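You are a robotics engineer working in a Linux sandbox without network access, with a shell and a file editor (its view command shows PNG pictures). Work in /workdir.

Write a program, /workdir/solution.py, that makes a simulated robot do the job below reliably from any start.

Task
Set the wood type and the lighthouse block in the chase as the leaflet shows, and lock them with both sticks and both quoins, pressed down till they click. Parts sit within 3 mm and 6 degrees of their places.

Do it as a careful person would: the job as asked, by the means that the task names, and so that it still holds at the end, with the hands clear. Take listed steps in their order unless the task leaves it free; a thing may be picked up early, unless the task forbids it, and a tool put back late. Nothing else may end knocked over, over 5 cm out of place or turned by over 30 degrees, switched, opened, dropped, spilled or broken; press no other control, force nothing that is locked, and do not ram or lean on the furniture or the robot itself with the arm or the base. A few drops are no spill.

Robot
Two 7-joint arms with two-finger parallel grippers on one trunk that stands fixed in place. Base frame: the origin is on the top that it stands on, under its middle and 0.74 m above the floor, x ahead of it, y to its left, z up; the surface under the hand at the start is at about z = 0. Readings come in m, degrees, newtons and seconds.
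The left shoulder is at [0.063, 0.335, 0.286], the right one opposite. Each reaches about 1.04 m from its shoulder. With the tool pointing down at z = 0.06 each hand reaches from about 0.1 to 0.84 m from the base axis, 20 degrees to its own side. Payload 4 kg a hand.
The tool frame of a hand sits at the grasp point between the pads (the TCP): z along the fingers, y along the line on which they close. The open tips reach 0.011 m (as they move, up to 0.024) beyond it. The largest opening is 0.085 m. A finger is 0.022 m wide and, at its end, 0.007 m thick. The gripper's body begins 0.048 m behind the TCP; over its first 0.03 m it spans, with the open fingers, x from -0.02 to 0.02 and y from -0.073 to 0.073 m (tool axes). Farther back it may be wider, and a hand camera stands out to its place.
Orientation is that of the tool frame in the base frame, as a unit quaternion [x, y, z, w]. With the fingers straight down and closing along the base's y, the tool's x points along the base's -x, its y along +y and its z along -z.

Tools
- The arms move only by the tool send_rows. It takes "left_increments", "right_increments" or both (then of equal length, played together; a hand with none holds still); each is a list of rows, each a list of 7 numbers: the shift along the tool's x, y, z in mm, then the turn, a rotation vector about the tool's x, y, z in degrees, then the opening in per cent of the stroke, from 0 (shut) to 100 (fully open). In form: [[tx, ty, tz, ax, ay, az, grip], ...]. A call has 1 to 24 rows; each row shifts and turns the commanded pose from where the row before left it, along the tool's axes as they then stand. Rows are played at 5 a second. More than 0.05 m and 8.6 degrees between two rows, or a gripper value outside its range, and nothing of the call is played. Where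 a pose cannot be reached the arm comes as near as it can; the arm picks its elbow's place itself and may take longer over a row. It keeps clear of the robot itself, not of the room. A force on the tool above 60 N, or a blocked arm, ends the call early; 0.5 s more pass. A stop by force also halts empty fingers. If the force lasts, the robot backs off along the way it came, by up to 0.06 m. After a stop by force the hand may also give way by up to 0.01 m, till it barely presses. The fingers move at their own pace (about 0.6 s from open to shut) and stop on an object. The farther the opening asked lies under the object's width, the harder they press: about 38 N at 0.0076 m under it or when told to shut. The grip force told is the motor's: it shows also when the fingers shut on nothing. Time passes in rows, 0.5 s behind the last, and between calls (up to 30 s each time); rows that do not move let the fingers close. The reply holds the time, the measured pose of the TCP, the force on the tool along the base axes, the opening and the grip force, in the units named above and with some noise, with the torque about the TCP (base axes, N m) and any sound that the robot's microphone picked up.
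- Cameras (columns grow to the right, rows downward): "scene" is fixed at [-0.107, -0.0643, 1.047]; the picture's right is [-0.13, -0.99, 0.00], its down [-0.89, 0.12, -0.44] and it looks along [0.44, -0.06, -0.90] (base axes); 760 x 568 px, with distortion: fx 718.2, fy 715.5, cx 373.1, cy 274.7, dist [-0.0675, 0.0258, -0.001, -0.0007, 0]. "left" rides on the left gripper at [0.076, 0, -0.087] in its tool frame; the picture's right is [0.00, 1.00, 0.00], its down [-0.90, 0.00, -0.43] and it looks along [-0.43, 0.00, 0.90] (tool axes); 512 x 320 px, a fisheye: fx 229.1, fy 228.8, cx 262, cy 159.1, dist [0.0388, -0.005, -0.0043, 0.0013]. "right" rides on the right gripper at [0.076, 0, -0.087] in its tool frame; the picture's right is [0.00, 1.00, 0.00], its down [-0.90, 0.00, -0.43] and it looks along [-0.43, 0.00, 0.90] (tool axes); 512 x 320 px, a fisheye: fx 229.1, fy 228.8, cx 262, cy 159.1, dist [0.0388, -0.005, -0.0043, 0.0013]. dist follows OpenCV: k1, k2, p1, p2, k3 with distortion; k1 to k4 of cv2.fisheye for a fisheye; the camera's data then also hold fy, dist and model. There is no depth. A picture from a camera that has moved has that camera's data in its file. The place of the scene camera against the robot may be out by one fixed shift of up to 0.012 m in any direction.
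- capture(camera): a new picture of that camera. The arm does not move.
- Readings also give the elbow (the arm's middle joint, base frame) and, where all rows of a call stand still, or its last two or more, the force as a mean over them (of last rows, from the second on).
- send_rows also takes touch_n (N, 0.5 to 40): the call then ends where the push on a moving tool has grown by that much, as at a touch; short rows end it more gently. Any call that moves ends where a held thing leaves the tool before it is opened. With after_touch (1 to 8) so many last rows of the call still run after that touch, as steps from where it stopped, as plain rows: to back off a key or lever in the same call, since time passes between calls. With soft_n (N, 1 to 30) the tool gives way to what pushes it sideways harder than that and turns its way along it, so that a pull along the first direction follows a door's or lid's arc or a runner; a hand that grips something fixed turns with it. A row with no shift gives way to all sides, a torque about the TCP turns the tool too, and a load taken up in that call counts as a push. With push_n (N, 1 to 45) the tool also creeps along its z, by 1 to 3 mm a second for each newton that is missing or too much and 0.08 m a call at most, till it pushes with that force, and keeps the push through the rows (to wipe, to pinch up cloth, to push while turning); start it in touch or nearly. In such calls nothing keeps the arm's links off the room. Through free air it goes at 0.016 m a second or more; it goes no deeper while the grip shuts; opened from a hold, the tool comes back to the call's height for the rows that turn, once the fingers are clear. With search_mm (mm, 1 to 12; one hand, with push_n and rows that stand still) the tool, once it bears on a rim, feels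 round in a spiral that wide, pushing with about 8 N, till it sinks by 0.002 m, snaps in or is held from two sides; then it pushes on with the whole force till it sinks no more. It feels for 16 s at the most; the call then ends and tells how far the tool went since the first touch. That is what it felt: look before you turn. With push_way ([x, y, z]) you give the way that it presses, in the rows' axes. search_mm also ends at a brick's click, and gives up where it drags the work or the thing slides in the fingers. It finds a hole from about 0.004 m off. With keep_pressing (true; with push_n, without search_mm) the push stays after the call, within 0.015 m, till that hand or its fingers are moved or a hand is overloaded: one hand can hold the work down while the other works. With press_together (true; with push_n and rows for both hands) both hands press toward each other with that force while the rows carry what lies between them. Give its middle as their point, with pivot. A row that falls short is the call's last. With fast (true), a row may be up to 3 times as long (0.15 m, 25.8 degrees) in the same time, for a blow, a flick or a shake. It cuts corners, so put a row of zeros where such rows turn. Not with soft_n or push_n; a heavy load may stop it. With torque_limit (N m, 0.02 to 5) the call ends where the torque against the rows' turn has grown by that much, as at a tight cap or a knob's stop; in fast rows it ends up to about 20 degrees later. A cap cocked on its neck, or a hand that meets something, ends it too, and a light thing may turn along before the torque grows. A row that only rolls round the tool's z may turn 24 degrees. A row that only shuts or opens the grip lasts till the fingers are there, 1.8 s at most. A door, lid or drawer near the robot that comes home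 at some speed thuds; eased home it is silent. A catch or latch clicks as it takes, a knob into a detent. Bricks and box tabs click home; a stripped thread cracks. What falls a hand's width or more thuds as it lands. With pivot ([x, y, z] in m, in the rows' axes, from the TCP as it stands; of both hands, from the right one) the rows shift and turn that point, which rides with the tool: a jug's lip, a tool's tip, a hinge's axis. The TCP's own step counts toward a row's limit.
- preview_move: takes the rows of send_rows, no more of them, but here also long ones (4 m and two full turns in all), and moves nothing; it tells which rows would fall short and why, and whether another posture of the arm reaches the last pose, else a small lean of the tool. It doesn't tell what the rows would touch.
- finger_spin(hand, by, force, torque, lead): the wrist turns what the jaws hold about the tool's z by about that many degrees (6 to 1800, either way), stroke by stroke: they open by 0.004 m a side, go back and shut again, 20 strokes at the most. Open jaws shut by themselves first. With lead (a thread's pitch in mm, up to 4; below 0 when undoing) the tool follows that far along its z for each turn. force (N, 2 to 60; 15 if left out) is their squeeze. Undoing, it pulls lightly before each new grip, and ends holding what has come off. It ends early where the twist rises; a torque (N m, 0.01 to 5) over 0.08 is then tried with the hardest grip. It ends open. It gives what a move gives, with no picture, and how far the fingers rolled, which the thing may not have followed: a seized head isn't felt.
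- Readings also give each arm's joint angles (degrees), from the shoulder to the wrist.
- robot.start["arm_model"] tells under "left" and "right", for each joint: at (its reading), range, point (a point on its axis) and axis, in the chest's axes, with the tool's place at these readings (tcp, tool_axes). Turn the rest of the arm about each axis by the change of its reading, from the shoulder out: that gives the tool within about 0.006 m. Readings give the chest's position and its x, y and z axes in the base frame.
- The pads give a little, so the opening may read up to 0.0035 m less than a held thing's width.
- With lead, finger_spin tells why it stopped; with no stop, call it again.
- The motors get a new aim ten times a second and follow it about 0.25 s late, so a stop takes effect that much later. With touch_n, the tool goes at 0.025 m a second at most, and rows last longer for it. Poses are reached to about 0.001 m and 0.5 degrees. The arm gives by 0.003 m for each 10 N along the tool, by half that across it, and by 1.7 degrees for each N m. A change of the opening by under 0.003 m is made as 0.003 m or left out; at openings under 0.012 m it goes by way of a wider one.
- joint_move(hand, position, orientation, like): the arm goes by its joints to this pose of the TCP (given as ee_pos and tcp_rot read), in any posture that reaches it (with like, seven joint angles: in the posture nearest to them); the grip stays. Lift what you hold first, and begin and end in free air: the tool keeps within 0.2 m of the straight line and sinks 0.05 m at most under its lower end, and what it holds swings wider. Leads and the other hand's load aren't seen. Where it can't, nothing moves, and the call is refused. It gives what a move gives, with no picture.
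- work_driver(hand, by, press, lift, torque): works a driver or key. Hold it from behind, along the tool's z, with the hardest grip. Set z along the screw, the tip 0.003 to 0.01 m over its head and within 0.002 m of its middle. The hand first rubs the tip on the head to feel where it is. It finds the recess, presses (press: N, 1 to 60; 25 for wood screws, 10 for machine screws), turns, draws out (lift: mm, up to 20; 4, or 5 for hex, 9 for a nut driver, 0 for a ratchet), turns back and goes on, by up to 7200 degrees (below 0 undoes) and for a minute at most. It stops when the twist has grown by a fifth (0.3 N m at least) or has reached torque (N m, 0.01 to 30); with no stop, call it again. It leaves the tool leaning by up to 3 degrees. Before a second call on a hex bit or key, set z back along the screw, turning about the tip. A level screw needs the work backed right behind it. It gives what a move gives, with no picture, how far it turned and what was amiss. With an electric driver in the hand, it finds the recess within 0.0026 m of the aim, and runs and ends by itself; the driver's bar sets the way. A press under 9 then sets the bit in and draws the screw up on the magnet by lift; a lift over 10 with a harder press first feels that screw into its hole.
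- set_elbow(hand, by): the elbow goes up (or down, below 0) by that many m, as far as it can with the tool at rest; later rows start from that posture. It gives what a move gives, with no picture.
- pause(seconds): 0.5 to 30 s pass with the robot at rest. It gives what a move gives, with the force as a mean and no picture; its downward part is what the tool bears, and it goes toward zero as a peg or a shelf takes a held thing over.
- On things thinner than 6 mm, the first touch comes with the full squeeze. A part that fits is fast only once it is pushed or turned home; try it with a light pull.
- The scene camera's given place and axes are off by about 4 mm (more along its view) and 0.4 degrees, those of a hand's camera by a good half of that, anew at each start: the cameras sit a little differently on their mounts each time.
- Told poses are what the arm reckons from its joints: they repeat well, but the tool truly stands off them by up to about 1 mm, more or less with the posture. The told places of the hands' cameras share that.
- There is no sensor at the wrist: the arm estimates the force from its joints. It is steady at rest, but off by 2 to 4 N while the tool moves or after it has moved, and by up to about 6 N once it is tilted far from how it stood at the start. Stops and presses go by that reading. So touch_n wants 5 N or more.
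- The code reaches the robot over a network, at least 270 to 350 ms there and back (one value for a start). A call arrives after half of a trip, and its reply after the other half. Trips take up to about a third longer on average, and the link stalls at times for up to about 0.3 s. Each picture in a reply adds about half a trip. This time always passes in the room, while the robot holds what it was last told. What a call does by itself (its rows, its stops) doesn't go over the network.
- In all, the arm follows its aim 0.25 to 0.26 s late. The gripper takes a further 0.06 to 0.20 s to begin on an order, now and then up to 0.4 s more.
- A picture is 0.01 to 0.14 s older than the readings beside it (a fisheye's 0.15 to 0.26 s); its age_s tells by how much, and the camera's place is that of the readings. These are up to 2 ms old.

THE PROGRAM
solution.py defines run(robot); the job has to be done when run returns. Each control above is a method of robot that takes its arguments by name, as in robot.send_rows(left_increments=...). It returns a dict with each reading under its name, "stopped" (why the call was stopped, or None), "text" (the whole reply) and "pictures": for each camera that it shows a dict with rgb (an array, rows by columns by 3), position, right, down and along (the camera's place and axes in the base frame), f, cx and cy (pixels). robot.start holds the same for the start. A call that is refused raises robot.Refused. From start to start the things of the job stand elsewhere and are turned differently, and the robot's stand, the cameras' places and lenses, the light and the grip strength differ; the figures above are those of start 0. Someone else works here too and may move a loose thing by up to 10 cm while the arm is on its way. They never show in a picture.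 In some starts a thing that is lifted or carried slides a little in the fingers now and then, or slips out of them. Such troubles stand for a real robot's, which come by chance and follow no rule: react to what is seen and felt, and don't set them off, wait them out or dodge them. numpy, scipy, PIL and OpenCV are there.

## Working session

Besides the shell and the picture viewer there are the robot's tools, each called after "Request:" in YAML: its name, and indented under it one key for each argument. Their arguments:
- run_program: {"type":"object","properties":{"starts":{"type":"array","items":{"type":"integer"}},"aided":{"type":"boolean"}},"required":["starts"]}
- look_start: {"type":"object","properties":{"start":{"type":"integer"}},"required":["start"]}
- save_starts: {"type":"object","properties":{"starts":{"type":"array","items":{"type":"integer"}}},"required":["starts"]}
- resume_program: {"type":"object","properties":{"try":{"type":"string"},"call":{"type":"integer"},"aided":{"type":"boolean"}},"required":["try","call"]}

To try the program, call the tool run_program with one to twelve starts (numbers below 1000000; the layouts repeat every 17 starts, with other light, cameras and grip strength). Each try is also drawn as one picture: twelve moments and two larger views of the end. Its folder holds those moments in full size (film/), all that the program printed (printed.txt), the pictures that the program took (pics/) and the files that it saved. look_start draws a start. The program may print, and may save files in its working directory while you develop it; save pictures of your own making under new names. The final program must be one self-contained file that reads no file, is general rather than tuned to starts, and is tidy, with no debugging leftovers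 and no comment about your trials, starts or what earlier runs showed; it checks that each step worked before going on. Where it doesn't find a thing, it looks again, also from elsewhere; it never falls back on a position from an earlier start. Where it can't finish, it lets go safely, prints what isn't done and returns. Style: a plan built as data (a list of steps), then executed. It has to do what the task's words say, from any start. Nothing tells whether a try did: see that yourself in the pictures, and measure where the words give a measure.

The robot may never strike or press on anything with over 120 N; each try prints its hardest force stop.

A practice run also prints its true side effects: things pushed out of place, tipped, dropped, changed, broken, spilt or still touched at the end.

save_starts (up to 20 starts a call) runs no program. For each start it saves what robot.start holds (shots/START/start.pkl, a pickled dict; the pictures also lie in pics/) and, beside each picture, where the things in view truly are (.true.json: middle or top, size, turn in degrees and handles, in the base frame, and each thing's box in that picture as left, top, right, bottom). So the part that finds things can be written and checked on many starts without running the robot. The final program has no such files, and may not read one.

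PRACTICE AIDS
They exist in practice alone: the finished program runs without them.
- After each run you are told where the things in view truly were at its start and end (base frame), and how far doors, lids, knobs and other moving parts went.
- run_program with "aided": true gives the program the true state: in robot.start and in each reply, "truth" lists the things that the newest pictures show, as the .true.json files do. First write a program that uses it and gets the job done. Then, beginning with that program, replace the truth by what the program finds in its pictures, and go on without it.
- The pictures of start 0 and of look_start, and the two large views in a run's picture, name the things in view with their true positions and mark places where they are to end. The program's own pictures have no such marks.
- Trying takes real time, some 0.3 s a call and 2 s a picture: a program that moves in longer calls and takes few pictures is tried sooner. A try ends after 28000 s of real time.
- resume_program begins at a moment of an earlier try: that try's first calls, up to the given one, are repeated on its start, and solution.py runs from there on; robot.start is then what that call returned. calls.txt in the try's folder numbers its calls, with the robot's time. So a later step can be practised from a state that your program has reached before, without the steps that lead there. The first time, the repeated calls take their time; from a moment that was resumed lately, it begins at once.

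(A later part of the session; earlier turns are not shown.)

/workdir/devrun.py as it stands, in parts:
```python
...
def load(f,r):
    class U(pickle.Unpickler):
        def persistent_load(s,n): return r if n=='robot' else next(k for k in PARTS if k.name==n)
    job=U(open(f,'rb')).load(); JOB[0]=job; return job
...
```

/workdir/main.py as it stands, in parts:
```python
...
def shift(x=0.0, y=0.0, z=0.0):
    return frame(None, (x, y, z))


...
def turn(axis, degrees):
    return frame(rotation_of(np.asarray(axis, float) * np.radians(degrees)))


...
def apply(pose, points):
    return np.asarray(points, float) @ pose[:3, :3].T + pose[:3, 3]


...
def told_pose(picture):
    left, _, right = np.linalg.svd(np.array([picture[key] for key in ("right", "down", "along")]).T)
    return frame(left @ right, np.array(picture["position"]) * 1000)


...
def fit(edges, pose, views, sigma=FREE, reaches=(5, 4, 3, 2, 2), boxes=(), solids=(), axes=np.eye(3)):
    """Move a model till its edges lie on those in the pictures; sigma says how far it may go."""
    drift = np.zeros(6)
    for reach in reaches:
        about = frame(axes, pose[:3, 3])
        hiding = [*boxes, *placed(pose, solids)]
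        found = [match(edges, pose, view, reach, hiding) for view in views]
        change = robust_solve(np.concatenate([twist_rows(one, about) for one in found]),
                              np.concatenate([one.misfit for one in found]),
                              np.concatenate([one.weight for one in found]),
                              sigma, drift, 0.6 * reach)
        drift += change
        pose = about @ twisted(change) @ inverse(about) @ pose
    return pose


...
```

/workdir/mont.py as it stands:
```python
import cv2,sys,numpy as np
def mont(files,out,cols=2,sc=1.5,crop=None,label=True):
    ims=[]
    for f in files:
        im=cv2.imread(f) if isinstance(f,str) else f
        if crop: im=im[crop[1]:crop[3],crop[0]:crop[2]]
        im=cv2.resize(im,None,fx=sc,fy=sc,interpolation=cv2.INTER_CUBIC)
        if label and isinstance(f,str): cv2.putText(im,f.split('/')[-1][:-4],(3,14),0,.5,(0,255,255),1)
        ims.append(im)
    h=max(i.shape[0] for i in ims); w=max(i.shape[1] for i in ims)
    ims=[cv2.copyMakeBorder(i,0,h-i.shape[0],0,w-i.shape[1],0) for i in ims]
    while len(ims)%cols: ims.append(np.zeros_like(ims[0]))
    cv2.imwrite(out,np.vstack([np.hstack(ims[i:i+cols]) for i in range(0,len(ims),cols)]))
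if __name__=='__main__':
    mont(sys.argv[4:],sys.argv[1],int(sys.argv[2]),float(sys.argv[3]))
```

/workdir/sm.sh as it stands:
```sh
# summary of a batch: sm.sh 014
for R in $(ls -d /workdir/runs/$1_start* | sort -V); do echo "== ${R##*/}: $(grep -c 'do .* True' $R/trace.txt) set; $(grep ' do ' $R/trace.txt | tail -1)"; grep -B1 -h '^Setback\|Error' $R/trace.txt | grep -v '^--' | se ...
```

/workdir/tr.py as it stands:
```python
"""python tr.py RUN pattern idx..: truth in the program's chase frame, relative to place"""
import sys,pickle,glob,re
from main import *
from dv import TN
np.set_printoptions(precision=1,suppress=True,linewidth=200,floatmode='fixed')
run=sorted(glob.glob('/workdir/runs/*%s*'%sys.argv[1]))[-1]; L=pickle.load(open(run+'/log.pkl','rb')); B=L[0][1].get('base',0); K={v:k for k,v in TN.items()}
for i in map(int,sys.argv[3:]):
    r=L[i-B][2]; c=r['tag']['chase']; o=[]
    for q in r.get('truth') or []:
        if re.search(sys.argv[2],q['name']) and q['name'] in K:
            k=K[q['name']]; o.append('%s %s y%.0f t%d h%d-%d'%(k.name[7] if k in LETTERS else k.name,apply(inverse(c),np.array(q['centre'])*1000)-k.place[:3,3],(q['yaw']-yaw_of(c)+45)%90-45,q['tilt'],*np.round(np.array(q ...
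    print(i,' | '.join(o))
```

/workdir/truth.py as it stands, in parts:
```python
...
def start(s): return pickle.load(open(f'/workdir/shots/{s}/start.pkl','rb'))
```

Request:
run_program:
  starts: [12,15,0,30,31,27,35,36,37,41]
  aided: true

```text
start 12: the program ran to its end; ended at 1136 s after 442 calls; force stops 0; side effects: none; picture: runs/016_start12/film.png
truly, at the start (base frame, m): iron chase middle [0.265, -0.11, 0.01], turned -5.0 degrees; letter w block middle [0.279, 0.267, 0.021], turned 178.0 degrees; letter o block middle [0.247, 0.19, 0.021], turned -178.0 degrees; letter l block middle [0.217, 0.134, 0.021], turned -104.0 degrees; letter e block middle [0.172, 0.302, 0.021], turned 120.0 degrees; letter d block middle [0.383, 0.334, 0.021], turned 175.0 degrees; letter i block middle [0.389, 0.171, 0.021], turned -16.0 degrees; letter t block middle [0.131, 0.193, 0.016], turned 8.0 degrees; lighthouse block middle [0.358, -0.271, 0.021], turned -179.0 degrees; short stick middle [0.424, -0.478, 0.007], turned -128.0 degrees; long stick middle [0.206, -0.29, 0.019], turned 91.0 degrees; short quoin middle [0.371, -0.369, 0.016], turned 98.0 degrees; long quoin middle [0.256, -0.272, 0.016], turned 134.0 degrees; forme leaflet middle [0.562, -0.036, 0.133], turned -80.0 degrees; furniture board middle [0.29, -0.35, 0.005], turned -90.0 degrees; type board middle [0.27, 0.23, 0.005], turned -90.0 degrees
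truly, at the end (base frame, m): iron chase middle [0.265, -0.11, 0.01], turned -5.0 degrees; letter w block middle [0.2, -0.068, 0.018], turned -5.0 degrees; letter o block middle [0.236, -0.071, 0.018], turned -5.0 degrees; letter l block middle [0.262, -0.074, 0.018], turned -5.0 degrees; letter e block middle [0.188, -0.111, 0.018], turned -5.0 degrees; letter d block middle [0.214, -0.113, 0.018], turned -5.0 degrees; letter i block middle [0.235, -0.115, 0.018], turned 175.0 degrees; letter t block middle [0.256, -0.117, 0.018], turned -5.0 degrees; lighthouse block middle [0.299, -0.099, 0.018], turned -6.0 degrees; short stick middle [0.334, -0.103, 0.016], turned -96.0 degrees; long stick middle [0.256, -0.147, 0.016], turned -6.0 degrees; short quoin middle [0.35, -0.104, 0.017], turned -5.0 degrees; long quoin middle [0.247, -0.161, 0.017], turned -5.0 degrees; blue t-shirt middle [0.281, 0.488, 0.032], its own corners (two of the hem, then the upper outer ends) [[0.285, 0.409, 0.001], [0.277, 0.481, 0.001], [0.379, 0.537, 0.001], [0.204, 0.433, 0.001]], the middle of its top edge [0.303, 0.572, 0.005], 21% lying open; yellow cloth middle [0.277, -0.675, 0.021], its own corners [[0.219, -0.65, 0.001], [0.249, -0.76, 0.001], [0.308, -0.765, 0.001], [0.372, -0.563, 0.002]], 27% lying open; furniture board middle [0.29, -0.35, 0.005], turned -90.0 degrees
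The forme is set and locked.
calls 443 t 1266 cpu 50 MB 252

start 15: the program ran to its end; ended at 1368 s after 531 calls; force stops 0; side effects: none; picture: runs/016_start15/film.png
truly, at the start (base frame, m): iron chase middle [0.319, -0.189, 0.01], turned -129.0 degrees; letter w block middle [0.404, 0.236, 0.021], turned 72.0 degrees; letter o block middle [0.442, 0.082, 0.021], turned -61.0 degrees; letter l block middle [0.237, 0.242, 0.021], turned 145.0 degrees; letter e block middle [0.214, 0.001, 0.012], turned -98.0 degrees; letter d block middle [0.186, 0.133, 0.017], turned 55.0 degrees; letter i block middle [0.348, 0.151, 0.021], turned 130.0 degrees; letter t block middle [0.261, 0.152, 0.021], turned -166.0 degrees; lighthouse block middle [0.412, -0.407, 0.021], turned 130.0 degrees; short stick middle [0.443, -0.577, 0.007], turned 2.0 degrees; long stick middle [0.255, -0.523, 0.019], turned 62.0 degrees; short quoin middle [0.351, -0.573, 0.013], turned -73.0 degrees; long quoin middle [0.318, -0.359, 0.016], turned 83.0 degrees; forme leaflet middle [0.613, -0.18, 0.133], turned -86.0 degrees; furniture board middle [0.34, -0.45, 0.005], turned -90.0 degrees; type board middle [0.325, 0.152, 0.005], turned -83.0 degrees
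truly, at the end (base frame, m): iron chase middle [0.25, -0.17, 0.01], turned -127.0 degrees; letter w block middle [0.319, -0.137, 0.018], turned -127.0 degrees; letter o block middle [0.298, -0.165, 0.018], turned 53.0 degrees; letter l block middle [0.282, -0.186, 0.018], turned -127.0 degrees; letter e block middle [0.289, -0.104, 0.018], turned -127.0 degrees; letter d block middle [0.273, -0.125, 0.018], turned -127.0 degrees; letter i block middle [0.26, -0.142, 0.018], turned -127.0 degrees; letter t block middle [0.248, -0.158, 0.018], turned -127.0 degrees; lighthouse block middle [0.24, -0.204, 0.018], turned -127.0 degrees; short stick middle [0.219, -0.232, 0.016], turned 143.0 degrees; long stick middle [0.223, -0.142, 0.016], turned -128.0 degrees; short quoin middle [0.209, -0.245, 0.017], turned 53.0 degrees; long quoin middle [0.216, -0.128, 0.017], turned -127.0 degrees; furniture board middle [0.34, -0.45, 0.005], turned -90.0 degrees; blue t-shirt middle [0.331, 0.388, 0.032], its own corners (two of the hem, then the upper outer ends) [[0.335, 0.309, 0.001], [0.327, 0.381, 0.001], [0.429, 0.437, 0.001], [0.254, 0.333, 0.001]], the middle of its top edge [0.353, 0.472, 0.005], 21% lying open; yellow cloth middle [0.327, -0.775, 0.021], its own corners [[0.269, -0.75, 0.001], [0.299, -0.86, 0.001], [0.358, -0.865, 0.001], [0.422, -0.663, 0.002]], 27% lying open
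The forme is set and locked.
calls 532 t 1492 cpu 79 MB 278

start 0: the program ran to its end; ended at 1310 s after 509 calls; force stops 0; side effects: none; picture: runs/016_start0/film.png
truly, at the start (base frame, m): iron chase middle [0.345, -0.117, 0.01], turned -105.0 degrees; letter w block middle [0.284, 0.27, 0.021], turned -59.0 degrees; letter o block middle [0.388, 0.138, 0.021], turned -91.0 degrees; letter l block middle [0.443, 0.176, 0.021], turned 26.0 degrees; letter e block middle [0.471, 0.269, 0.012], turned 67.0 degrees; letter d block middle [0.35, 0.288, 0.021], turned 153.0 degrees; letter i block middle [0.206, 0.164, 0.021], turned -169.0 degrees; letter t block middle [0.258, 0.127, 0.021], turned -75.0 degrees; lighthouse block middle [0.4, -0.338, 0.021], turned 90.0 degrees; short stick middle [0.417, -0.507, 0.019], turned 118.0 degrees; long stick middle [0.286, -0.496, 0.019], turned -38.0 degrees; short quoin middle [0.43, -0.416, 0.016], turned -101.0 degrees; long quoin middle [0.297, -0.321, 0.016], turned -104.0 degrees; forme leaflet middle [0.588, -0.147, 0.133], turned -89.0 degrees; furniture board middle [0.34, -0.4, 0.005], turned -90.0 degrees; type board middle [0.322, 0.185, 0.005], turned -85.0 degrees
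truly, at the end (base frame, m): iron chase middle [0.345, -0.117, 0.01], turned -105.0 degrees; letter w block middle [0.397, -0.06, 0.018], turned -105.0 degrees; letter o block middle [0.388, -0.095, 0.018], turned 75.0 degrees; letter l block middle [0.381, -0.12, 0.018], turned -105.0 degrees; letter e block middle [0.357, -0.041, 0.018], turned -105.0 degrees; letter d block middle [0.35, -0.066, 0.018], turned -105.0 degrees; letter i block middle [0.344, -0.087, 0.018], turned 75.0 degrees; letter t block middle [0.339, -0.107, 0.018], turned -105.0 degrees; lighthouse block middle [0.349, -0.152, 0.018], turned -105.0 degrees; short stick middle [0.34, -0.186, 0.016], turned -15.0 degrees; long stick middle [0.309, -0.101, 0.016], turned -105.0 degrees; short quoin middle [0.336, -0.202, 0.017], turned -105.0 degrees; long quoin middle [0.297, -0.091, 0.017], turned 75.0 degrees; blue t-shirt middle [0.331, 0.438, 0.032], its own corners (two of the hem, then the upper outer ends) [[0.335, 0.359, 0.001], [0.327, 0.431, 0.001], [0.429, 0.487, 0.001], [0.254, 0.383, 0.001]], the middle of its top edge [0.353, 0.522, 0.005], 21% lying open; yellow cloth middle [0.327, -0.725, 0.021], its own corners [[0.269, -0.7, 0.001], [0.299, -0.81, 0.001], [0.358, -0.815, 0.001], [0.422, -0.613, 0.002]], 27% lying open; furniture board middle [0.34, -0.4, 0.005], turned -90.0 degrees
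The forme is set and locked.
calls 510 t 1487 cpu 89 MB 257

start 30: the program ran to its end; ended at 1131 s after 425 calls; force stops 0; side effects: none; picture: runs/016_start30/film.png
truly, at the start (base frame, m): iron chase middle [0.258, -0.076, 0.01], turned 172.0 degrees; letter w block middle [0.197, 0.278, 0.021], turned 2.0 degrees; letter o block middle [0.305, 0.334, 0.021], turned -173.0 degrees; letter l block middle [0.379, 0.176, 0.021], turned 105.0 degrees; letter e block middle [0.282, 0.176, 0.021], turned 38.0 degrees; letter d block middle [0.137, 0.154, 0.016], turned 85.0 degrees; letter i block middle [0.201, 0.107, 0.019], turned -7.0 degrees; letter t block middle [0.219, 0.175, 0.021], turned 88.0 degrees; lighthouse block middle [0.25, -0.289, 0.021], turned 102.0 degrees; short stick middle [0.419, -0.443, 0.01], turned -101.0 degrees; long stick middle [0.175, -0.351, 0.019], turned -95.0 degrees; short quoin middle [0.206, -0.427, 0.016], turned 160.0 degrees; long quoin middle [0.282, -0.389, 0.016], turned 141.0 degrees; forme leaflet middle [0.553, -0.081, 0.133], turned -94.0 degrees; furniture board middle [0.264, -0.358, 0.005], turned -95.0 degrees; yellow cloth middle [0.277, -0.675, 0.021], its own corners [[0.219, -0.65, 0.001], [0.249, -0.76, 0.001], [0.308, -0.765, 0.001], [0.372, -0.563, 0.002]], 27% lying open
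truly, at the end (base frame, m): iron chase middle [0.259, -0.076, 0.01], turned 172.0 degrees; letter w block middle [0.321, -0.12, 0.018], turned 172.0 degrees; letter o block middle [0.286, -0.115, 0.018], turned -8.0 degrees; letter l block middle [0.26, -0.111, 0.018], turned 172.0 degrees; letter e block middle [0.336, -0.078, 0.018], turned 172.0 degrees; letter d block middle [0.309, -0.074, 0.018], turned 172.0 degrees; letter i block middle [0.288, -0.071, 0.018], turned -8.0 degrees; letter t block middle [0.268, -0.068, 0.018], turned 172.0 degrees; lighthouse block middle [0.224, -0.084, 0.018], turned 172.0 degrees; short stick middle [0.189, -0.079, 0.016], turned 82.0 degrees; long stick middle [0.27, -0.039, 0.016], turned -8.0 degrees; short quoin middle [0.173, -0.077, 0.017], turned 172.0 degrees; long quoin middle [0.279, -0.025, 0.017], turned -8.0 degrees; blue t-shirt middle [0.281, 0.488, 0.032], its own corners (two of the hem, then the upper outer ends) [[0.285, 0.409, 0.001], [0.277, 0.481, 0.001], [0.379, 0.537, 0.001], [0.204, 0.433, 0.001]], the middle of its top edge [0.303, 0.572, 0.005], 21% lying open; yellow cloth middle [0.277, -0.675, 0.021], its own corners [[0.219, -0.65, 0.001], [0.249, -0.76, 0.001], [0.308, -0.765, 0.001], [0.372, -0.563, 0.002]], 27% lying open; furniture board middle [0.264, -0.358, 0.005], turned -95.0 degrees
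The forme is set and locked.
calls 426 t 1205 cpu 43 MB 230

start 31: the program ran to its end; ended at 1029 s after 389 calls; force stops 0; side effects: none; picture: runs/016_start31/film.png
truly, at the start (base frame, m): iron chase middle [0.234, -0.072, 0.01], turned 65.0 degrees; letter w block middle [0.407, 0.253, 0.018], turned 54.0 degrees; letter o block middle [0.168, 0.259, 0.021], turned 86.0 degrees; letter l block middle [0.33, 0.258, 0.021], turned 38.0 degrees; letter e block middle [0.377, 0.32, 0.021], turned 135.0 degrees; letter d block middle [0.181, 0.13, 0.021], turned 24.0 degrees; letter i block middle [0.351, 0.161, 0.021], turned -90.0 degrees; letter t block middle [0.252, 0.244, 0.021], turned 13.0 degrees; lighthouse block middle [0.329, -0.266, 0.021], turned 127.0 degrees; short stick middle [0.359, -0.415, 0.019], turned -36.0 degrees; long stick middle [0.2, -0.35, 0.019], turned -90.0 degrees; short quoin middle [0.247, -0.435, 0.016], turned -127.0 degrees; long quoin middle [0.262, -0.375, 0.016], turned -173.0 degrees; forme leaflet middle [0.56, -0.062, 0.133], turned -97.0 degrees; furniture board middle [0.29, -0.35, 0.005], turned -90.0 degrees; yellow cloth middle [0.277, -0.675, 0.021], its own corners [[0.219, -0.65, 0.001], [0.249, -0.76, 0.001], [0.308, -0.765, 0.001], [0.372, -0.563, 0.002]], 27% lying open
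truly, at the end (base frame, m): iron chase middle [0.234, -0.072, 0.01], turned 65.0 degrees; letter w block middle [0.173, -0.119, 0.018], turned 65.0 degrees; letter o block middle [0.188, -0.087, 0.018], turned 65.0 degrees; letter l block middle [0.199, -0.063, 0.018], turned 65.0 degrees; letter e block middle [0.21, -0.145, 0.018], turned 65.0 degrees; letter d block middle [0.221, -0.121, 0.018], turned 65.0 degrees; letter i block middle [0.23, -0.102, 0.018], turned -115.0 degrees; letter t block middle [0.239, -0.084, 0.018], turned 65.0 degrees; lighthouse block middle [0.236, -0.037, 0.018], turned 65.0 degrees; short stick middle [0.251, -0.005, 0.016], turned -25.0 degrees; long stick middle [0.266, -0.094, 0.016], turned -115.0 degrees; short quoin middle [0.258, 0.009, 0.017], turned -115.0 degrees; long quoin middle [0.277, -0.106, 0.017], turned -115.0 degrees; blue t-shirt middle [0.281, 0.488, 0.032], its own corners (two of the hem, then the upper outer ends) [[0.285, 0.409, 0.001], [0.277, 0.481, 0.001], [0.379, 0.537, 0.001], [0.204, 0.433, 0.001]], the middle of its top edge [0.303, 0.572, 0.005], 21% lying open; yellow cloth middle [0.277, -0.675, 0.021], its own corners [[0.219, -0.65, 0.001], [0.249, -0.76, 0.001], [0.308, -0.765, 0.001], [0.372, -0.563, 0.002]], 27% lying open; furniture board middle [0.29, -0.35, 0.005], turned -90.0 degrees
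The forme is set and locked.
calls 390 t 1144 cpu 36 MB 230

start 27: the program ran to its end; ended at 1047 s after 405 calls; force stops 0; side effects: none; picture: runs/016_start27/film.png
truly, at the start (base frame, m): iron chase middle [0.304, -0.136, 0.01], turned 180.0 degrees; letter w block middle [0.447, 0.153, 0.018], turned 36.0 degrees; letter o block middle [0.248, 0.243, 0.021], turned -1.0 degrees; letter l block middle [0.281, 0.145, 0.021], turned -72.0 degrees; letter e block middle [0.281, 0.193, 0.021], turned -85.0 degrees; letter d block middle [0.358, 0.154, 0.021], turned 14.0 degrees; letter i block middle [0.207, 0.292, 0.021], turned -172.0 degrees; letter t block middle [0.315, 0.291, 0.021], turned 167.0 degrees; lighthouse block middle [0.4, -0.338, 0.021], turned 90.0 degrees; short stick middle [0.392, -0.446, 0.019], turned -159.0 degrees; long stick middle [0.243, -0.358, 0.019], turned -105.0 degrees; short quoin middle [0.372, -0.509, 0.016], turned -95.0 degrees; long quoin middle [0.325, -0.381, 0.016], turned 90.0 degrees; forme leaflet middle [0.608, -0.102, 0.133], turned -92.0 degrees; type board middle [0.311, 0.187, 0.005], turned -89.0 degrees; furniture board middle [0.34, -0.4, 0.005], turned -90.0 degrees
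truly, at the end (base frame, m): iron chase middle [0.304, -0.136, 0.01], turned 180.0 degrees; letter w block middle [0.372, -0.172, 0.018], turned 180.0 degrees; letter o block middle [0.336, -0.172, 0.018], turned -1.0 degrees; letter l block middle [0.31, -0.172, 0.018], turned 179.0 degrees; letter e block middle [0.38, -0.128, 0.018], turned 180.0 degrees; letter d block middle [0.354, -0.128, 0.018], turned 179.0 degrees; letter i block middle [0.333, -0.128, 0.018], turned -1.0 degrees; letter t block middle [0.312, -0.128, 0.018], turned 179.0 degrees; lighthouse block middle [0.271, -0.149, 0.018], turned 179.0 degrees; short stick middle [0.236, -0.149, 0.016], turned -91.0 degrees; long stick middle [0.31, -0.098, 0.016], turned -1.0 degrees; short quoin middle [0.22, -0.149, 0.017], turned 179.0 degrees; long quoin middle [0.317, -0.084, 0.017], turned 0.0 degrees; blue t-shirt middle [0.331, 0.438, 0.032], its own corners (two of the hem, then the upper outer ends) [[0.335, 0.359, 0.001], [0.327, 0.431, 0.001], [0.429, 0.487, 0.001], [0.254, 0.383, 0.001]], the middle of its top edge [0.353, 0.522, 0.005], 21% lying open; yellow cloth middle [0.327, -0.725, 0.021], its own corners [[0.269, -0.7, 0.001], [0.299, -0.81, 0.001], [0.358, -0.815, 0.001], [0.422, -0.613, 0.002]], 27% lying open; furniture board middle [0.34, -0.4, 0.005], turned -90.0 degrees
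The forme is set and locked.
calls 406 t 1147 cpu 39 MB 259

start 35: the program ran to its end; ended at 1162 s after 458 calls; force stops 0; side effects: none; picture: runs/016_start35/film.png
truly, at the start (base frame, m): iron chase middle [0.296, -0.147, 0.01], turned 14.0 degrees; letter w block middle [0.191, 0.127, 0.019], turned 35.0 degrees; letter o block middle [0.308, 0.296, 0.021], turned 124.0 degrees; letter l block middle [0.402, 0.189, 0.021], turned -123.0 degrees; letter e block middle [0.226, 0.279, 0.021], turned -135.0 degrees; letter d block middle [0.297, 0.169, 0.021], turned -20.0 degrees; letter i block middle [0.385, 0.265, 0.021], turned -109.0 degrees; letter t block middle [0.2, 0.208, 0.021], turned -51.0 degrees; lighthouse block middle [0.416, -0.322, 0.021], turned 7.0 degrees; short stick middle [0.225, -0.327, 0.019], turned -112.0 degrees; long stick middle [0.205, -0.414, 0.018], turned 10.0 degrees; short quoin middle [0.381, -0.465, 0.016], turned 166.0 degrees; long quoin middle [0.289, -0.318, 0.016], turned 135.0 degrees; furniture board middle [0.34, -0.4, 0.005], turned -90.0 degrees; forme leaflet middle [0.596, -0.212, 0.133], turned -95.0 degrees; type board middle [0.317, 0.188, 0.005], turned -85.0 degrees
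truly, at the end (base frame, m): iron chase middle [0.296, -0.147, 0.01], turned 14.0 degrees; letter w block middle [0.221, -0.129, 0.018], turned 14.0 degrees; letter o block middle [0.255, -0.12, 0.018], turned 14.0 degrees; letter l block middle [0.281, -0.114, 0.018], turned 14.0 degrees; letter e block middle [0.223, -0.173, 0.018], turned 14.0 degrees; letter d block middle [0.249, -0.167, 0.018], turned 14.0 degrees; letter i block middle [0.269, -0.162, 0.018], turned -166.0 degrees; letter t block middle [0.289, -0.157, 0.018], turned 14.0 degrees; lighthouse block middle [0.324, -0.126, 0.018], turned 14.0 degrees; short stick middle [0.359, -0.118, 0.016], turned -76.0 degrees; long stick middle [0.298, -0.185, 0.016], turned 14.0 degrees; short quoin middle [0.374, -0.114, 0.017], turned -166.0 degrees; long quoin middle [0.295, -0.201, 0.017], turned 14.0 degrees; blue t-shirt middle [0.331, 0.438, 0.032], its own corners (two of the hem, then the upper outer ends) [[0.335, 0.359, 0.001], [0.327, 0.431, 0.001], [0.429, 0.487, 0.001], [0.254, 0.383, 0.001]], the middle of its top edge [0.353, 0.522, 0.005], 21% lying open; yellow cloth middle [0.327, -0.725, 0.021], its own corners [[0.269, -0.7, 0.001], [0.299, -0.81, 0.001], [0.358, -0.815, 0.001], [0.422, -0.613, 0.002]], 27% lying open; furniture board middle [0.34, -0.4, 0.005], turned -90.0 degrees
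The forme is set and locked.
calls 459 t 1261 cpu 48 MB 254

start 36: the program ran to its end; ended at 1028 s after 402 calls; force stops 0; side effects: none; picture: runs/016_start36/film.png
truly, at the start (base frame, m): iron chase middle [0.292, -0.065, 0.01], turned -15.0 degrees; letter w block middle [0.197, 0.273, 0.021], turned -125.0 degrees; letter o block middle [0.234, 0.368, 0.021], turned -44.0 degrees; letter l block middle [0.357, 0.171, 0.021], turned 179.0 degrees; letter e block middle [0.284, 0.262, 0.021], turned -62.0 degrees; letter d block middle [0.186, 0.189, 0.019], turned 121.0 degrees; letter i block middle [0.456, 0.224, 0.018], turned -53.0 degrees; letter t block middle [0.277, 0.201, 0.021], turned -54.0 degrees; lighthouse block middle [0.403, -0.275, 0.021], turned 69.0 degrees; short stick middle [0.409, -0.381, 0.019], turned 119.0 degrees; long stick middle [0.236, -0.276, 0.019], turned -76.0 degrees; short quoin middle [0.336, -0.387, 0.016], turned 22.0 degrees; long quoin middle [0.313, -0.314, 0.016], turned 82.0 degrees; furniture board middle [0.34, -0.3, 0.005], turned -90.0 degrees; forme leaflet middle [0.604, -0.022, 0.133], turned -89.0 degrees; type board middle [0.32, 0.28, 0.005], turned -90.0 degrees
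truly, at the end (base frame, m): iron chase middle [0.292, -0.065, 0.01], turned -15.0 degrees; letter w block middle [0.235, -0.013, 0.018], turned -15.0 degrees; letter o block middle [0.27, -0.022, 0.018], turned 165.0 degrees; letter l block middle [0.295, -0.029, 0.018], turned -15.0 degrees; letter e block middle [0.216, -0.054, 0.018], turned -15.0 degrees; letter d block middle [0.242, -0.061, 0.018], turned -15.0 degrees; letter i block middle [0.262, -0.066, 0.018], turned 165.0 degrees; letter t block middle [0.282, -0.071, 0.018], turned -15.0 degrees; lighthouse block middle [0.328, -0.061, 0.018], turned -15.0 degrees; short stick middle [0.361, -0.07, 0.016], turned 75.0 degrees; long stick middle [0.277, -0.1, 0.016], turned 165.0 degrees; short quoin middle [0.377, -0.073, 0.017], turned -15.0 degrees; long quoin middle [0.267, -0.113, 0.017], turned 166.0 degrees; blue t-shirt middle [0.331, 0.538, 0.032], its own corners (two of the hem, then the upper outer ends) [[0.335, 0.459, 0.001], [0.327, 0.531, 0.001], [0.429, 0.587, 0.001], [0.254, 0.483, 0.001]], the middle of its top edge [0.353, 0.622, 0.005], 21% lying open; yellow cloth middle [0.327, -0.625, 0.021], its own corners [[0.269, -0.6, 0.001], [0.299, -0.71, 0.001], [0.358, -0.715, 0.001], [0.422, -0.513, 0.002]], 27% lying open; furniture board middle [0.34, -0.3, 0.005], turned -90.0 degrees
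The forme is set and locked.
calls 403 t 1138 cpu 41 MB 264

start 37: the program ran to its end; ended at 1318 s after 491 calls; force stops 0; side effects: none; picture: runs/016_start37/film.png
truly, at the start (base frame, m): iron chase middle [0.291, -0.076, 0.01], turned -173.0 degrees; letter w block middle [0.417, 0.202, 0.021], turned 65.0 degrees; letter o block middle [0.27, 0.394, 0.017], turned 64.0 degrees; letter l block middle [0.341, 0.374, 0.021], turned 79.0 degrees; letter e block middle [0.232, 0.309, 0.021], turned 135.0 degrees; letter d block middle [0.426, 0.392, 0.018], turned -133.0 degrees; letter i block middle [0.248, 0.163, 0.021], turned -69.0 degrees; letter t block middle [0.208, 0.243, 0.021], turned -168.0 degrees; lighthouse block middle [0.4, -0.238, 0.021], turned 90.0 degrees; short stick middle [0.487, -0.394, 0.007], turned -104.0 degrees; long stick middle [0.238, -0.221, 0.019], turned 165.0 degrees; short quoin middle [0.297, -0.418, 0.013], turned -90.0 degrees; long quoin middle [0.316, -0.339, 0.016], turned -67.0 degrees; forme leaflet middle [0.595, 0.004, 0.133], turned -93.0 degrees; furniture board middle [0.34, -0.3, 0.005], turned -90.0 degrees; yellow cloth middle [0.327, -0.625, 0.021], its own corners [[0.269, -0.6, 0.001], [0.299, -0.71, 0.001], [0.358, -0.715, 0.001], [0.422, -0.512, 0.002]], 27% lying open
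truly, at the end (base frame, m): iron chase middle [0.291, -0.076, 0.01], turned -173.0 degrees; letter w block middle [0.363, -0.103, 0.018], turned -173.0 degrees; letter o block middle [0.328, -0.107, 0.018], turned -173.0 degrees; letter l block middle [0.302, -0.11, 0.018], turned -173.0 degrees; letter e block middle [0.366, -0.059, 0.018], turned -173.0 degrees; letter d block middle [0.34, -0.062, 0.018], turned -173.0 degrees; letter i block middle [0.319, -0.064, 0.018], turned 7.0 degrees; letter t block middle [0.299, -0.066, 0.018], turned -173.0 degrees; lighthouse block middle [0.26, -0.093, 0.018], turned -173.0 degrees; short stick middle [0.225, -0.097, 0.016], turned -83.0 degrees; long stick middle [0.293, -0.037, 0.016], turned -174.0 degrees; short quoin middle [0.209, -0.099, 0.017], turned 6.0 degrees; long quoin middle [0.298, -0.022, 0.017], turned -173.0 degrees; blue t-shirt middle [0.331, 0.538, 0.032], its own corners (two of the hem, then the upper outer ends) [[0.335, 0.459, 0.001], [0.327, 0.531, 0.001], [0.429, 0.587, 0.001], [0.254, 0.483, 0.001]], the middle of its top edge [0.353, 0.622, 0.005], 21% lying open; yellow cloth middle [0.327, -0.625, 0.021], its own corners [[0.269, -0.6, 0.001], [0.299, -0.71, 0.001], [0.358, -0.715, 0.001], [0.422, -0.512, 0.002]], 27% lying open; furniture board middle [0.34, -0.3, 0.005], turned -90.0 degrees
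The forme is set and locked.
calls 492 t 1424 cpu 59 MB 267

start 41: the program ran to its end; ended at 1298 s after 475 calls; force stops 0; side effects: none; picture: runs/016_start41/film.png
truly, at the start (base frame, m): iron chase middle [0.283, -0.186, 0.01], turned -98.0 degrees; letter w block middle [0.244, 0.135, 0.021], turned -107.0 degrees; letter o block middle [0.368, 0.15, 0.021], turned -103.0 degrees; letter l block middle [0.162, 0.148, 0.021], turned 109.0 degrees; letter e block middle [0.158, 0.203, 0.021], turned -161.0 degrees; letter d block middle [0.229, 0.006, 0.017], turned 104.0 degrees; letter i block middle [0.221, 0.228, 0.021], turned 122.0 degrees; letter t block middle [0.114, 0.04, 0.013], turned 1.0 degrees; lighthouse block middle [0.35, -0.388, 0.021], turned 90.0 degrees; short stick middle [0.364, -0.497, 0.019], turned -116.0 degrees; long stick middle [0.207, -0.517, 0.019], turned 108.0 degrees; short quoin middle [0.429, -0.512, 0.007], turned -177.0 degrees; long quoin middle [0.251, -0.341, 0.016], turned 173.0 degrees; forme leaflet middle [0.545, -0.176, 0.133], turned -89.0 degrees; furniture board middle [0.29, -0.45, 0.005], turned -90.0 degrees; type board middle [0.27, 0.13, 0.005], turned -90.0 degrees
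truly, at the end (base frame, m): iron chase middle [0.284, -0.186, 0.01], turned -98.0 degrees; letter w block middle [0.328, -0.123, 0.018], turned -98.0 degrees; letter o block middle [0.323, -0.158, 0.018], turned 82.0 degrees; letter l block middle [0.319, -0.185, 0.018], turned -98.0 degrees; letter e block middle [0.285, -0.109, 0.018], turned -98.0 degrees; letter d block middle [0.282, -0.136, 0.018], turned -98.0 degrees; letter i block middle [0.279, -0.157, 0.018], turned -98.0 degrees; letter t block middle [0.276, -0.177, 0.018], turned -98.0 degrees; lighthouse block middle [0.292, -0.221, 0.018], turned -98.0 degrees; short stick middle [0.288, -0.256, 0.016], turned 172.0 degrees; long stick middle [0.246, -0.175, 0.016], turned -98.0 degrees; short quoin middle [0.286, -0.272, 0.017], turned 82.0 degrees; long quoin middle [0.233, -0.167, 0.017], turned 82.0 degrees; furniture board middle [0.29, -0.45, 0.005], turned -90.0 degrees; blue t-shirt middle [0.281, 0.388, 0.032], its own corners (two of the hem, then the upper outer ends) [[0.285, 0.309, 0.001], [0.277, 0.381, 0.001], [0.379, 0.437, 0.001], [0.204, 0.333, 0.001]], the middle of its top edge [0.303, 0.472, 0.005], 21% lying open; yellow cloth middle [0.277, -0.775, 0.021], its own corners [[0.219, -0.75, 0.001], [0.249, -0.86, 0.001], [0.308, -0.865, 0.001], [0.372, -0.663, 0.002]], 27% lying open
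The forme is set and locked.
calls 476 t 1391 cpu 65 MB 258
```

```bash
cd /workdir && rm -rf bak016 && cp -r src bak016 && bash sm.sh 016 7; grep -h set_free runs/016*/trace.txt; df -h . | tail -1
```

```text
== 016_start0: 12 set; 470-508 do sq True t=1481
  284-285 insert	the right arm : the held thing left the tool; 
  410-411 put_down	the left arm : the held thing left the tool; 
== 016_start12: 12 set; 402-440 do sq True t=1257
  62-64 insert	the right arm : the held thing left the tool; 
  256-261 insert	something is in the way of the right hand.
== 016_start15: 12 set; 470-529 do sq True t=1483
  27-39 calibrate_camera	the chase is not where it was.
== 016_start27: 12 set; 362-403 do sq True t=1140
== 016_start30: 12 set; 382-424 do sq True t=1200
  161-165 pick	the letter D does not seem to lie as it did.
== 016_start31: 12 set; 344-387 do sq True t=1137
== 016_start35: 12 set; 403-456 do sq True t=1253
  326-328 insert	the short stick or the chase has shifted.
== 016_start36: 12 set; 349-400 do sq True t=1129
== 016_start37: 12 set; 414-489 do sq True t=1417
  365-366 put_down	the right arm : the held thing left the tool; 
      (+1)
== 016_start41: 12 set; 413-473 do sq True t=1383
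/dev/vda        252G  5.6G   76G   7% /
```

View /workdir/runs/016_start15/film.png

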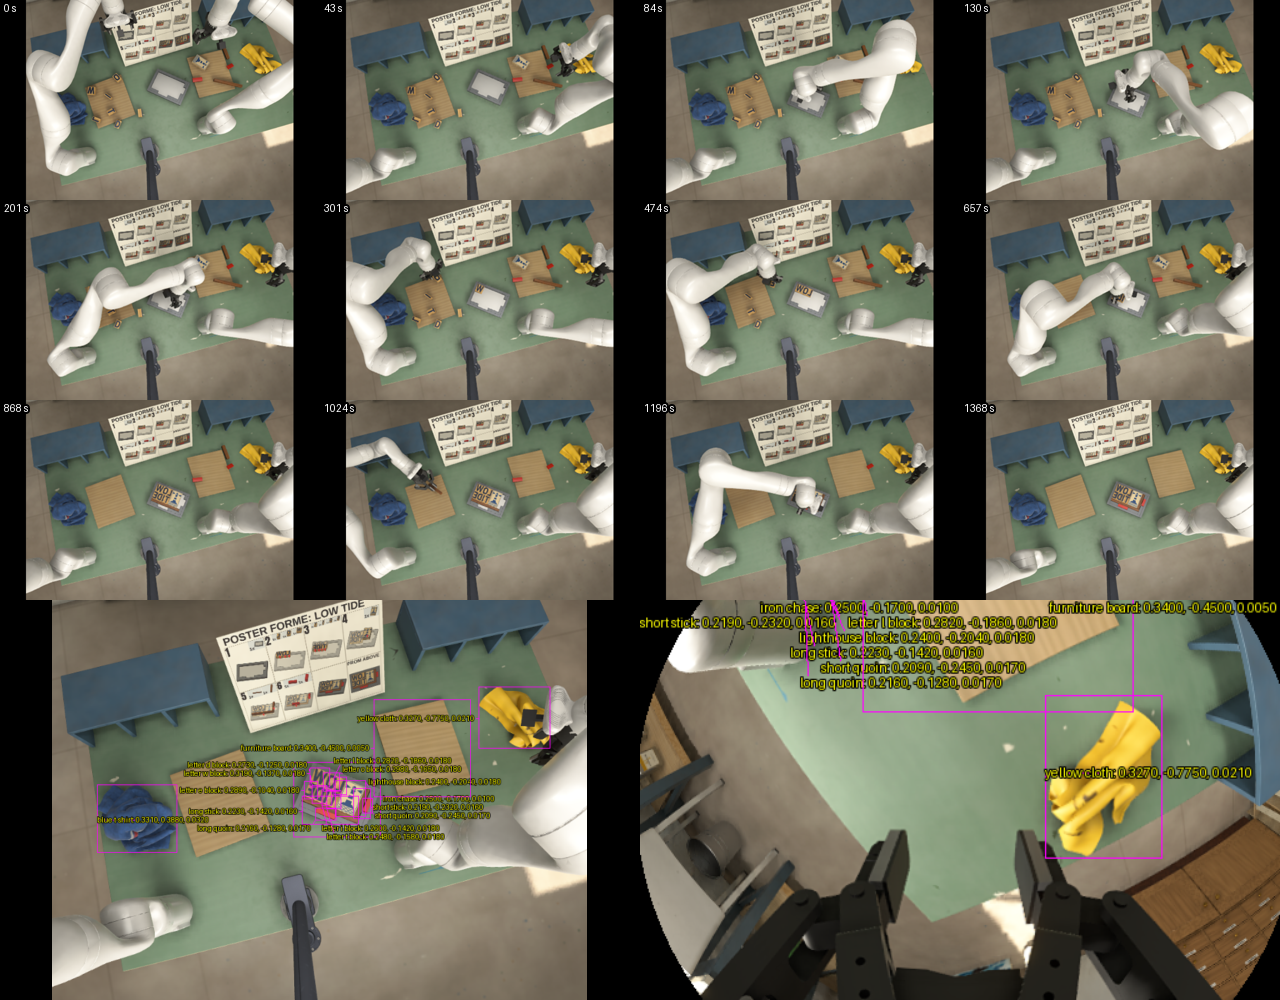

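```bash
cd /workdir && ls shots | head -20 | tr '\n' ' '; cat > t13.py <<'E'
import pickle,json,glob,cv2,numpy as np
from main import *
from mont import mont
ims=[]
for s in range(17):
    st=pickle.load(open('shots/%d/start.pkl'%s,'rb')); p=st['pictures']['scene']; f=glob.glob('shots/%d/**/*scene*.true.json'%s,recursive=True)[0]
    T=json.load(open(f)); T=T if isinstance(T,list) else next(v for v in T.values() if isinstance(v,list))
    q=next((x for x in T if 'leaflet' in x['name']),None)
    if q is None: continue
    c=np.array(q.get('centre') or q['middle'])*1000; P=shift(*c)@turn(Z,q['yaw'])@turn(X,62)
    xs,ys=np.meshgrid(np.linspace(-215,215,360),np.linspace(160,-160,260)); pts=apply(P,np.dstack([xs,ys,0*xs]))
    R=np.array([p['right'],p['down'],p['along']]); loc=(pts-np.array(p['position'])*1000)@R.T
    px,_=cv2.projectPoints(loc.reshape(-1,3),np.zeros(3),np.zeros(3),np.array([[p['f'],0,p['cx']],[0,p['fy'],p['cy']],[0,0,1]]),np.array(p['dist']))
    im=cv2.remap(p['rgb'],px.reshape(260,360,2).astype(np.float32),None,cv2.INTER_CUBIC)[...,::-1].copy(); cv2.putText(im,str(s),(3,14),0,.5,(0,0,255),1); ims.append(im)
mont(ims,'v/a.png',5,1)
E
python t13.py
```

```text
0 1 10 11 12 13 14 15 16 2 3 4 5 6 7 8 9 
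```

View /workdir/v/a.png

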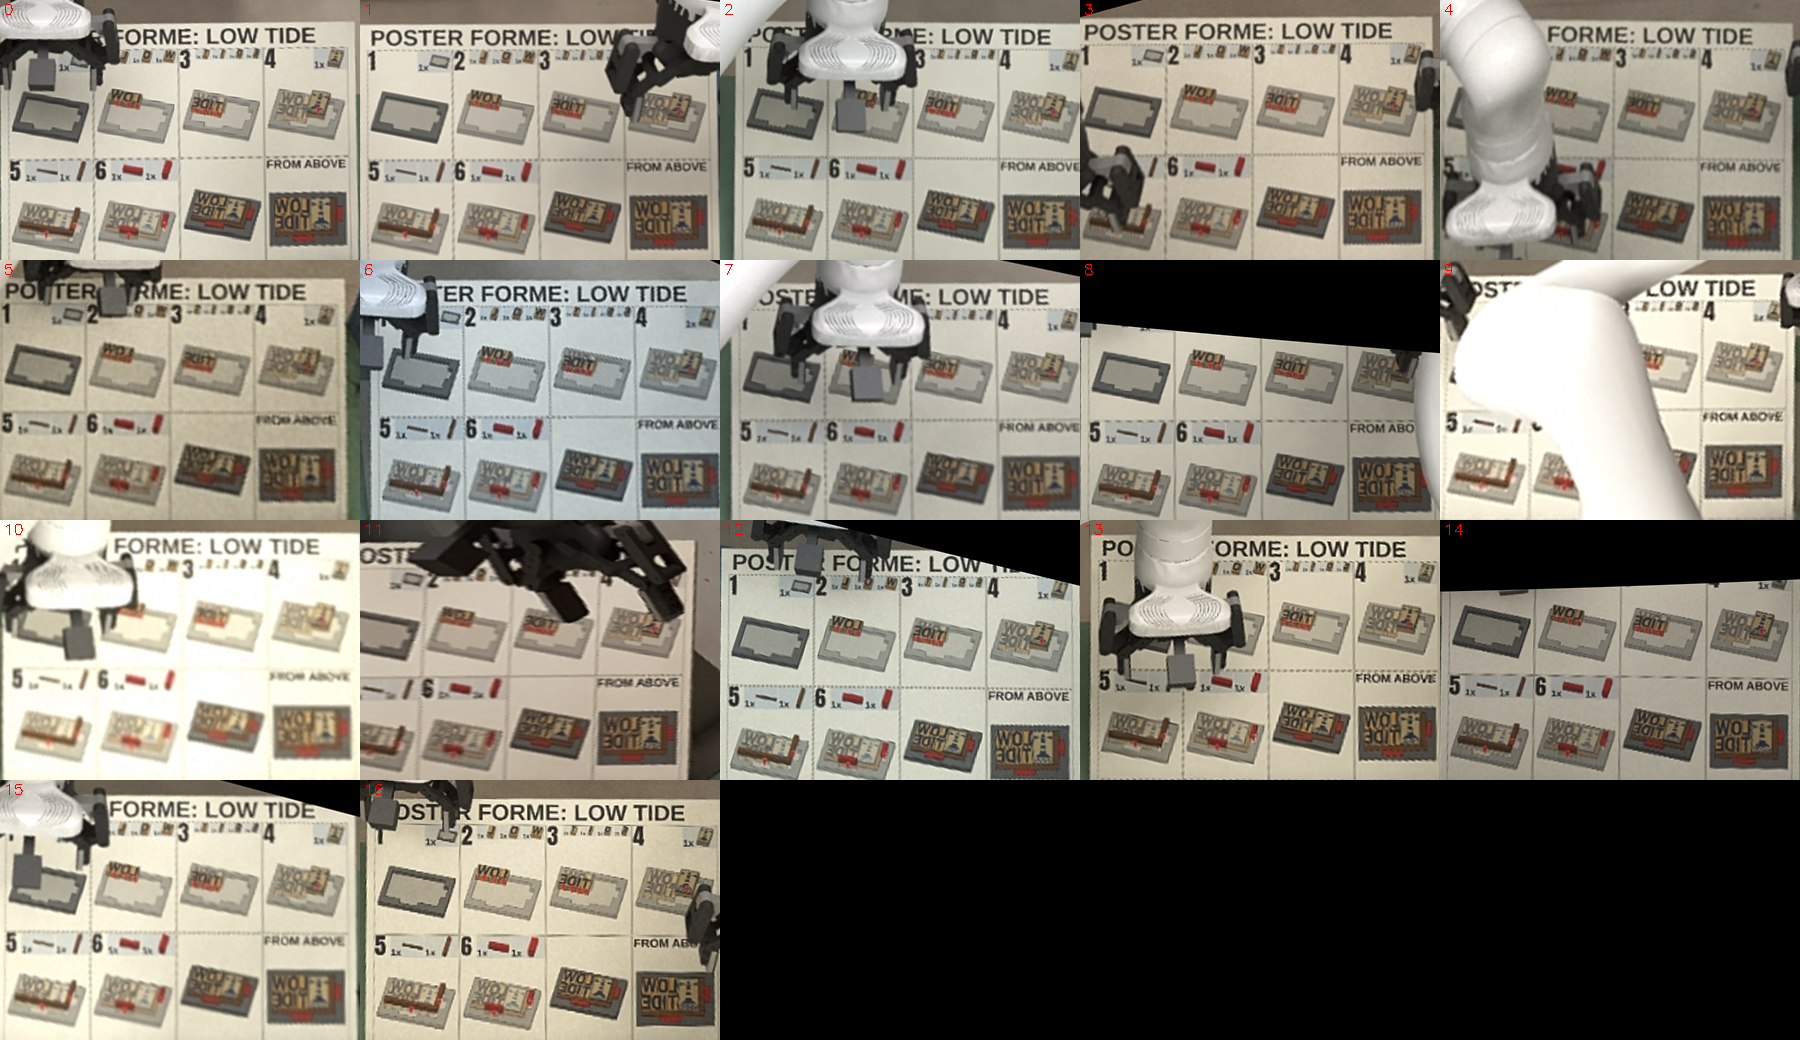

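```bash
cd /workdir && grep -B7 -A8 '256-261 insert' runs/016_start12/trace.txt | cut -c1-100; python lg.py 016_start12 258 262 | cut -c1-150;  python tr.py 016_start12 'light|letter [lt]' 258 260 261; grep -B4 '326-328 insert' runs/016_start35/trace.txt | cut -c1-100; grep -h 'felt' runs/016*/trace.txt | awk '{print $(NF-1)}' | sort | uniq -c; grep -h 'home?' runs/016*/trace.txt | awk '{print ($NF<0.3)?"low":($NF<0.42)?"mid":"ok"}' | sort | uniq -c
```

```text
  home? letter T [-0.1 -0.5 -0. ] 0.1 0.73
218-248 do T True t=680
248-250 inspect lb 0.77 [ 358. -270.   21.] lean 0 turns 0
250-256 pick right w 55.9/56.0 tz -1.00
   grip 0.73 [-0.4 -0.   4. ] [ 0. -0.  0.]
   chase 0.76 [-0.  -0.2] yaw -0.02
  felt [ 0.  0. -1.] 3.0 -7.3
256-261 insert SETBACK
Setback: something is in the way of the right hand.
263-267 inspect lb 0.69 [ 315. -103.   18.] lean 0 turns 0
  felt [-1.   0.1 -0. ] 3.0 -0.1
267-271 shove 
   chase 0.72 [ 0.  -0.3] yaw -0.06
  home? lighthouse block [-0.5 -2.3  0. ] 0.0 0.71
248-273 do lb True t=744
273-275 inspect ls 0.74 [ 205. -289.   18.] lean 0 turns 0
258 r 9 tip [47.0 10.4 72.4] part [13.4 -3.2 50.3] y-90 zx [-0.0  0.2] w54.7 F [0.9 1.0 1.6]  
259 capture
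260 r 3 tip [45.8  9.6 53.8] part [12.3 -3.6 27.7] y-90 zx [-0.0  0.2] w54.7 F [1.4 2.0 1.7]  
261 r 11 tip [45.6  9.3 29.3] part [12.0 -3.9  7.3] y-90 zx [-0.1 -0.4] w0.0 F [-0.5 -0.3  7.2] touch=17 stopped in row 9 
262 r 3 tip [45.7  9.4 29.2] part [12.1 -3.9  7.2] y-90 zx [-0.1 -0.4] w0.0 F [-0.4 -0.6  7.6]  
258 L [ 1.2 -0.8  0.4] y-0 t0 h6-29 | T [ 0.8 -1.0  0.4] y-0 t0 h6-29 | lighthouse block [13.6 -3.4 45.4] y-0 t0 h51-75
260 L [ 1.3 -0.6  0.5] y-0 t0 h6-29 | T [ 0.8 -0.8  0.5] y-0 t0 h6-29 | lighthouse block [12.7 -3.2 26.5] y-0 t0 h32-56
261 L [ 1.3 -0.6  0.5] y-0 t0 h6-29 | T [ 0.8 -0.8  0.5] y-0 t0 h6-29 | lighthouse block [16.8 -3.9  0.5] y-0 t0 h6-29
315-319 inspect ss 0.73 [ 224. -328.   19.] lean 0 turns 0
319-326 pick left w 13.9/14.0 tz -1.00
   grip 0.56 [-1.6  0.4  3.4] [ 0.1 -0.8  0. ]
   chase 0.55 [-1.  -0.3] yaw 0.58
326-328 insert SETBACK
    409 3.0
     31 6.0
      2 6.5
      2 low
      3 mid
    117 ok
```

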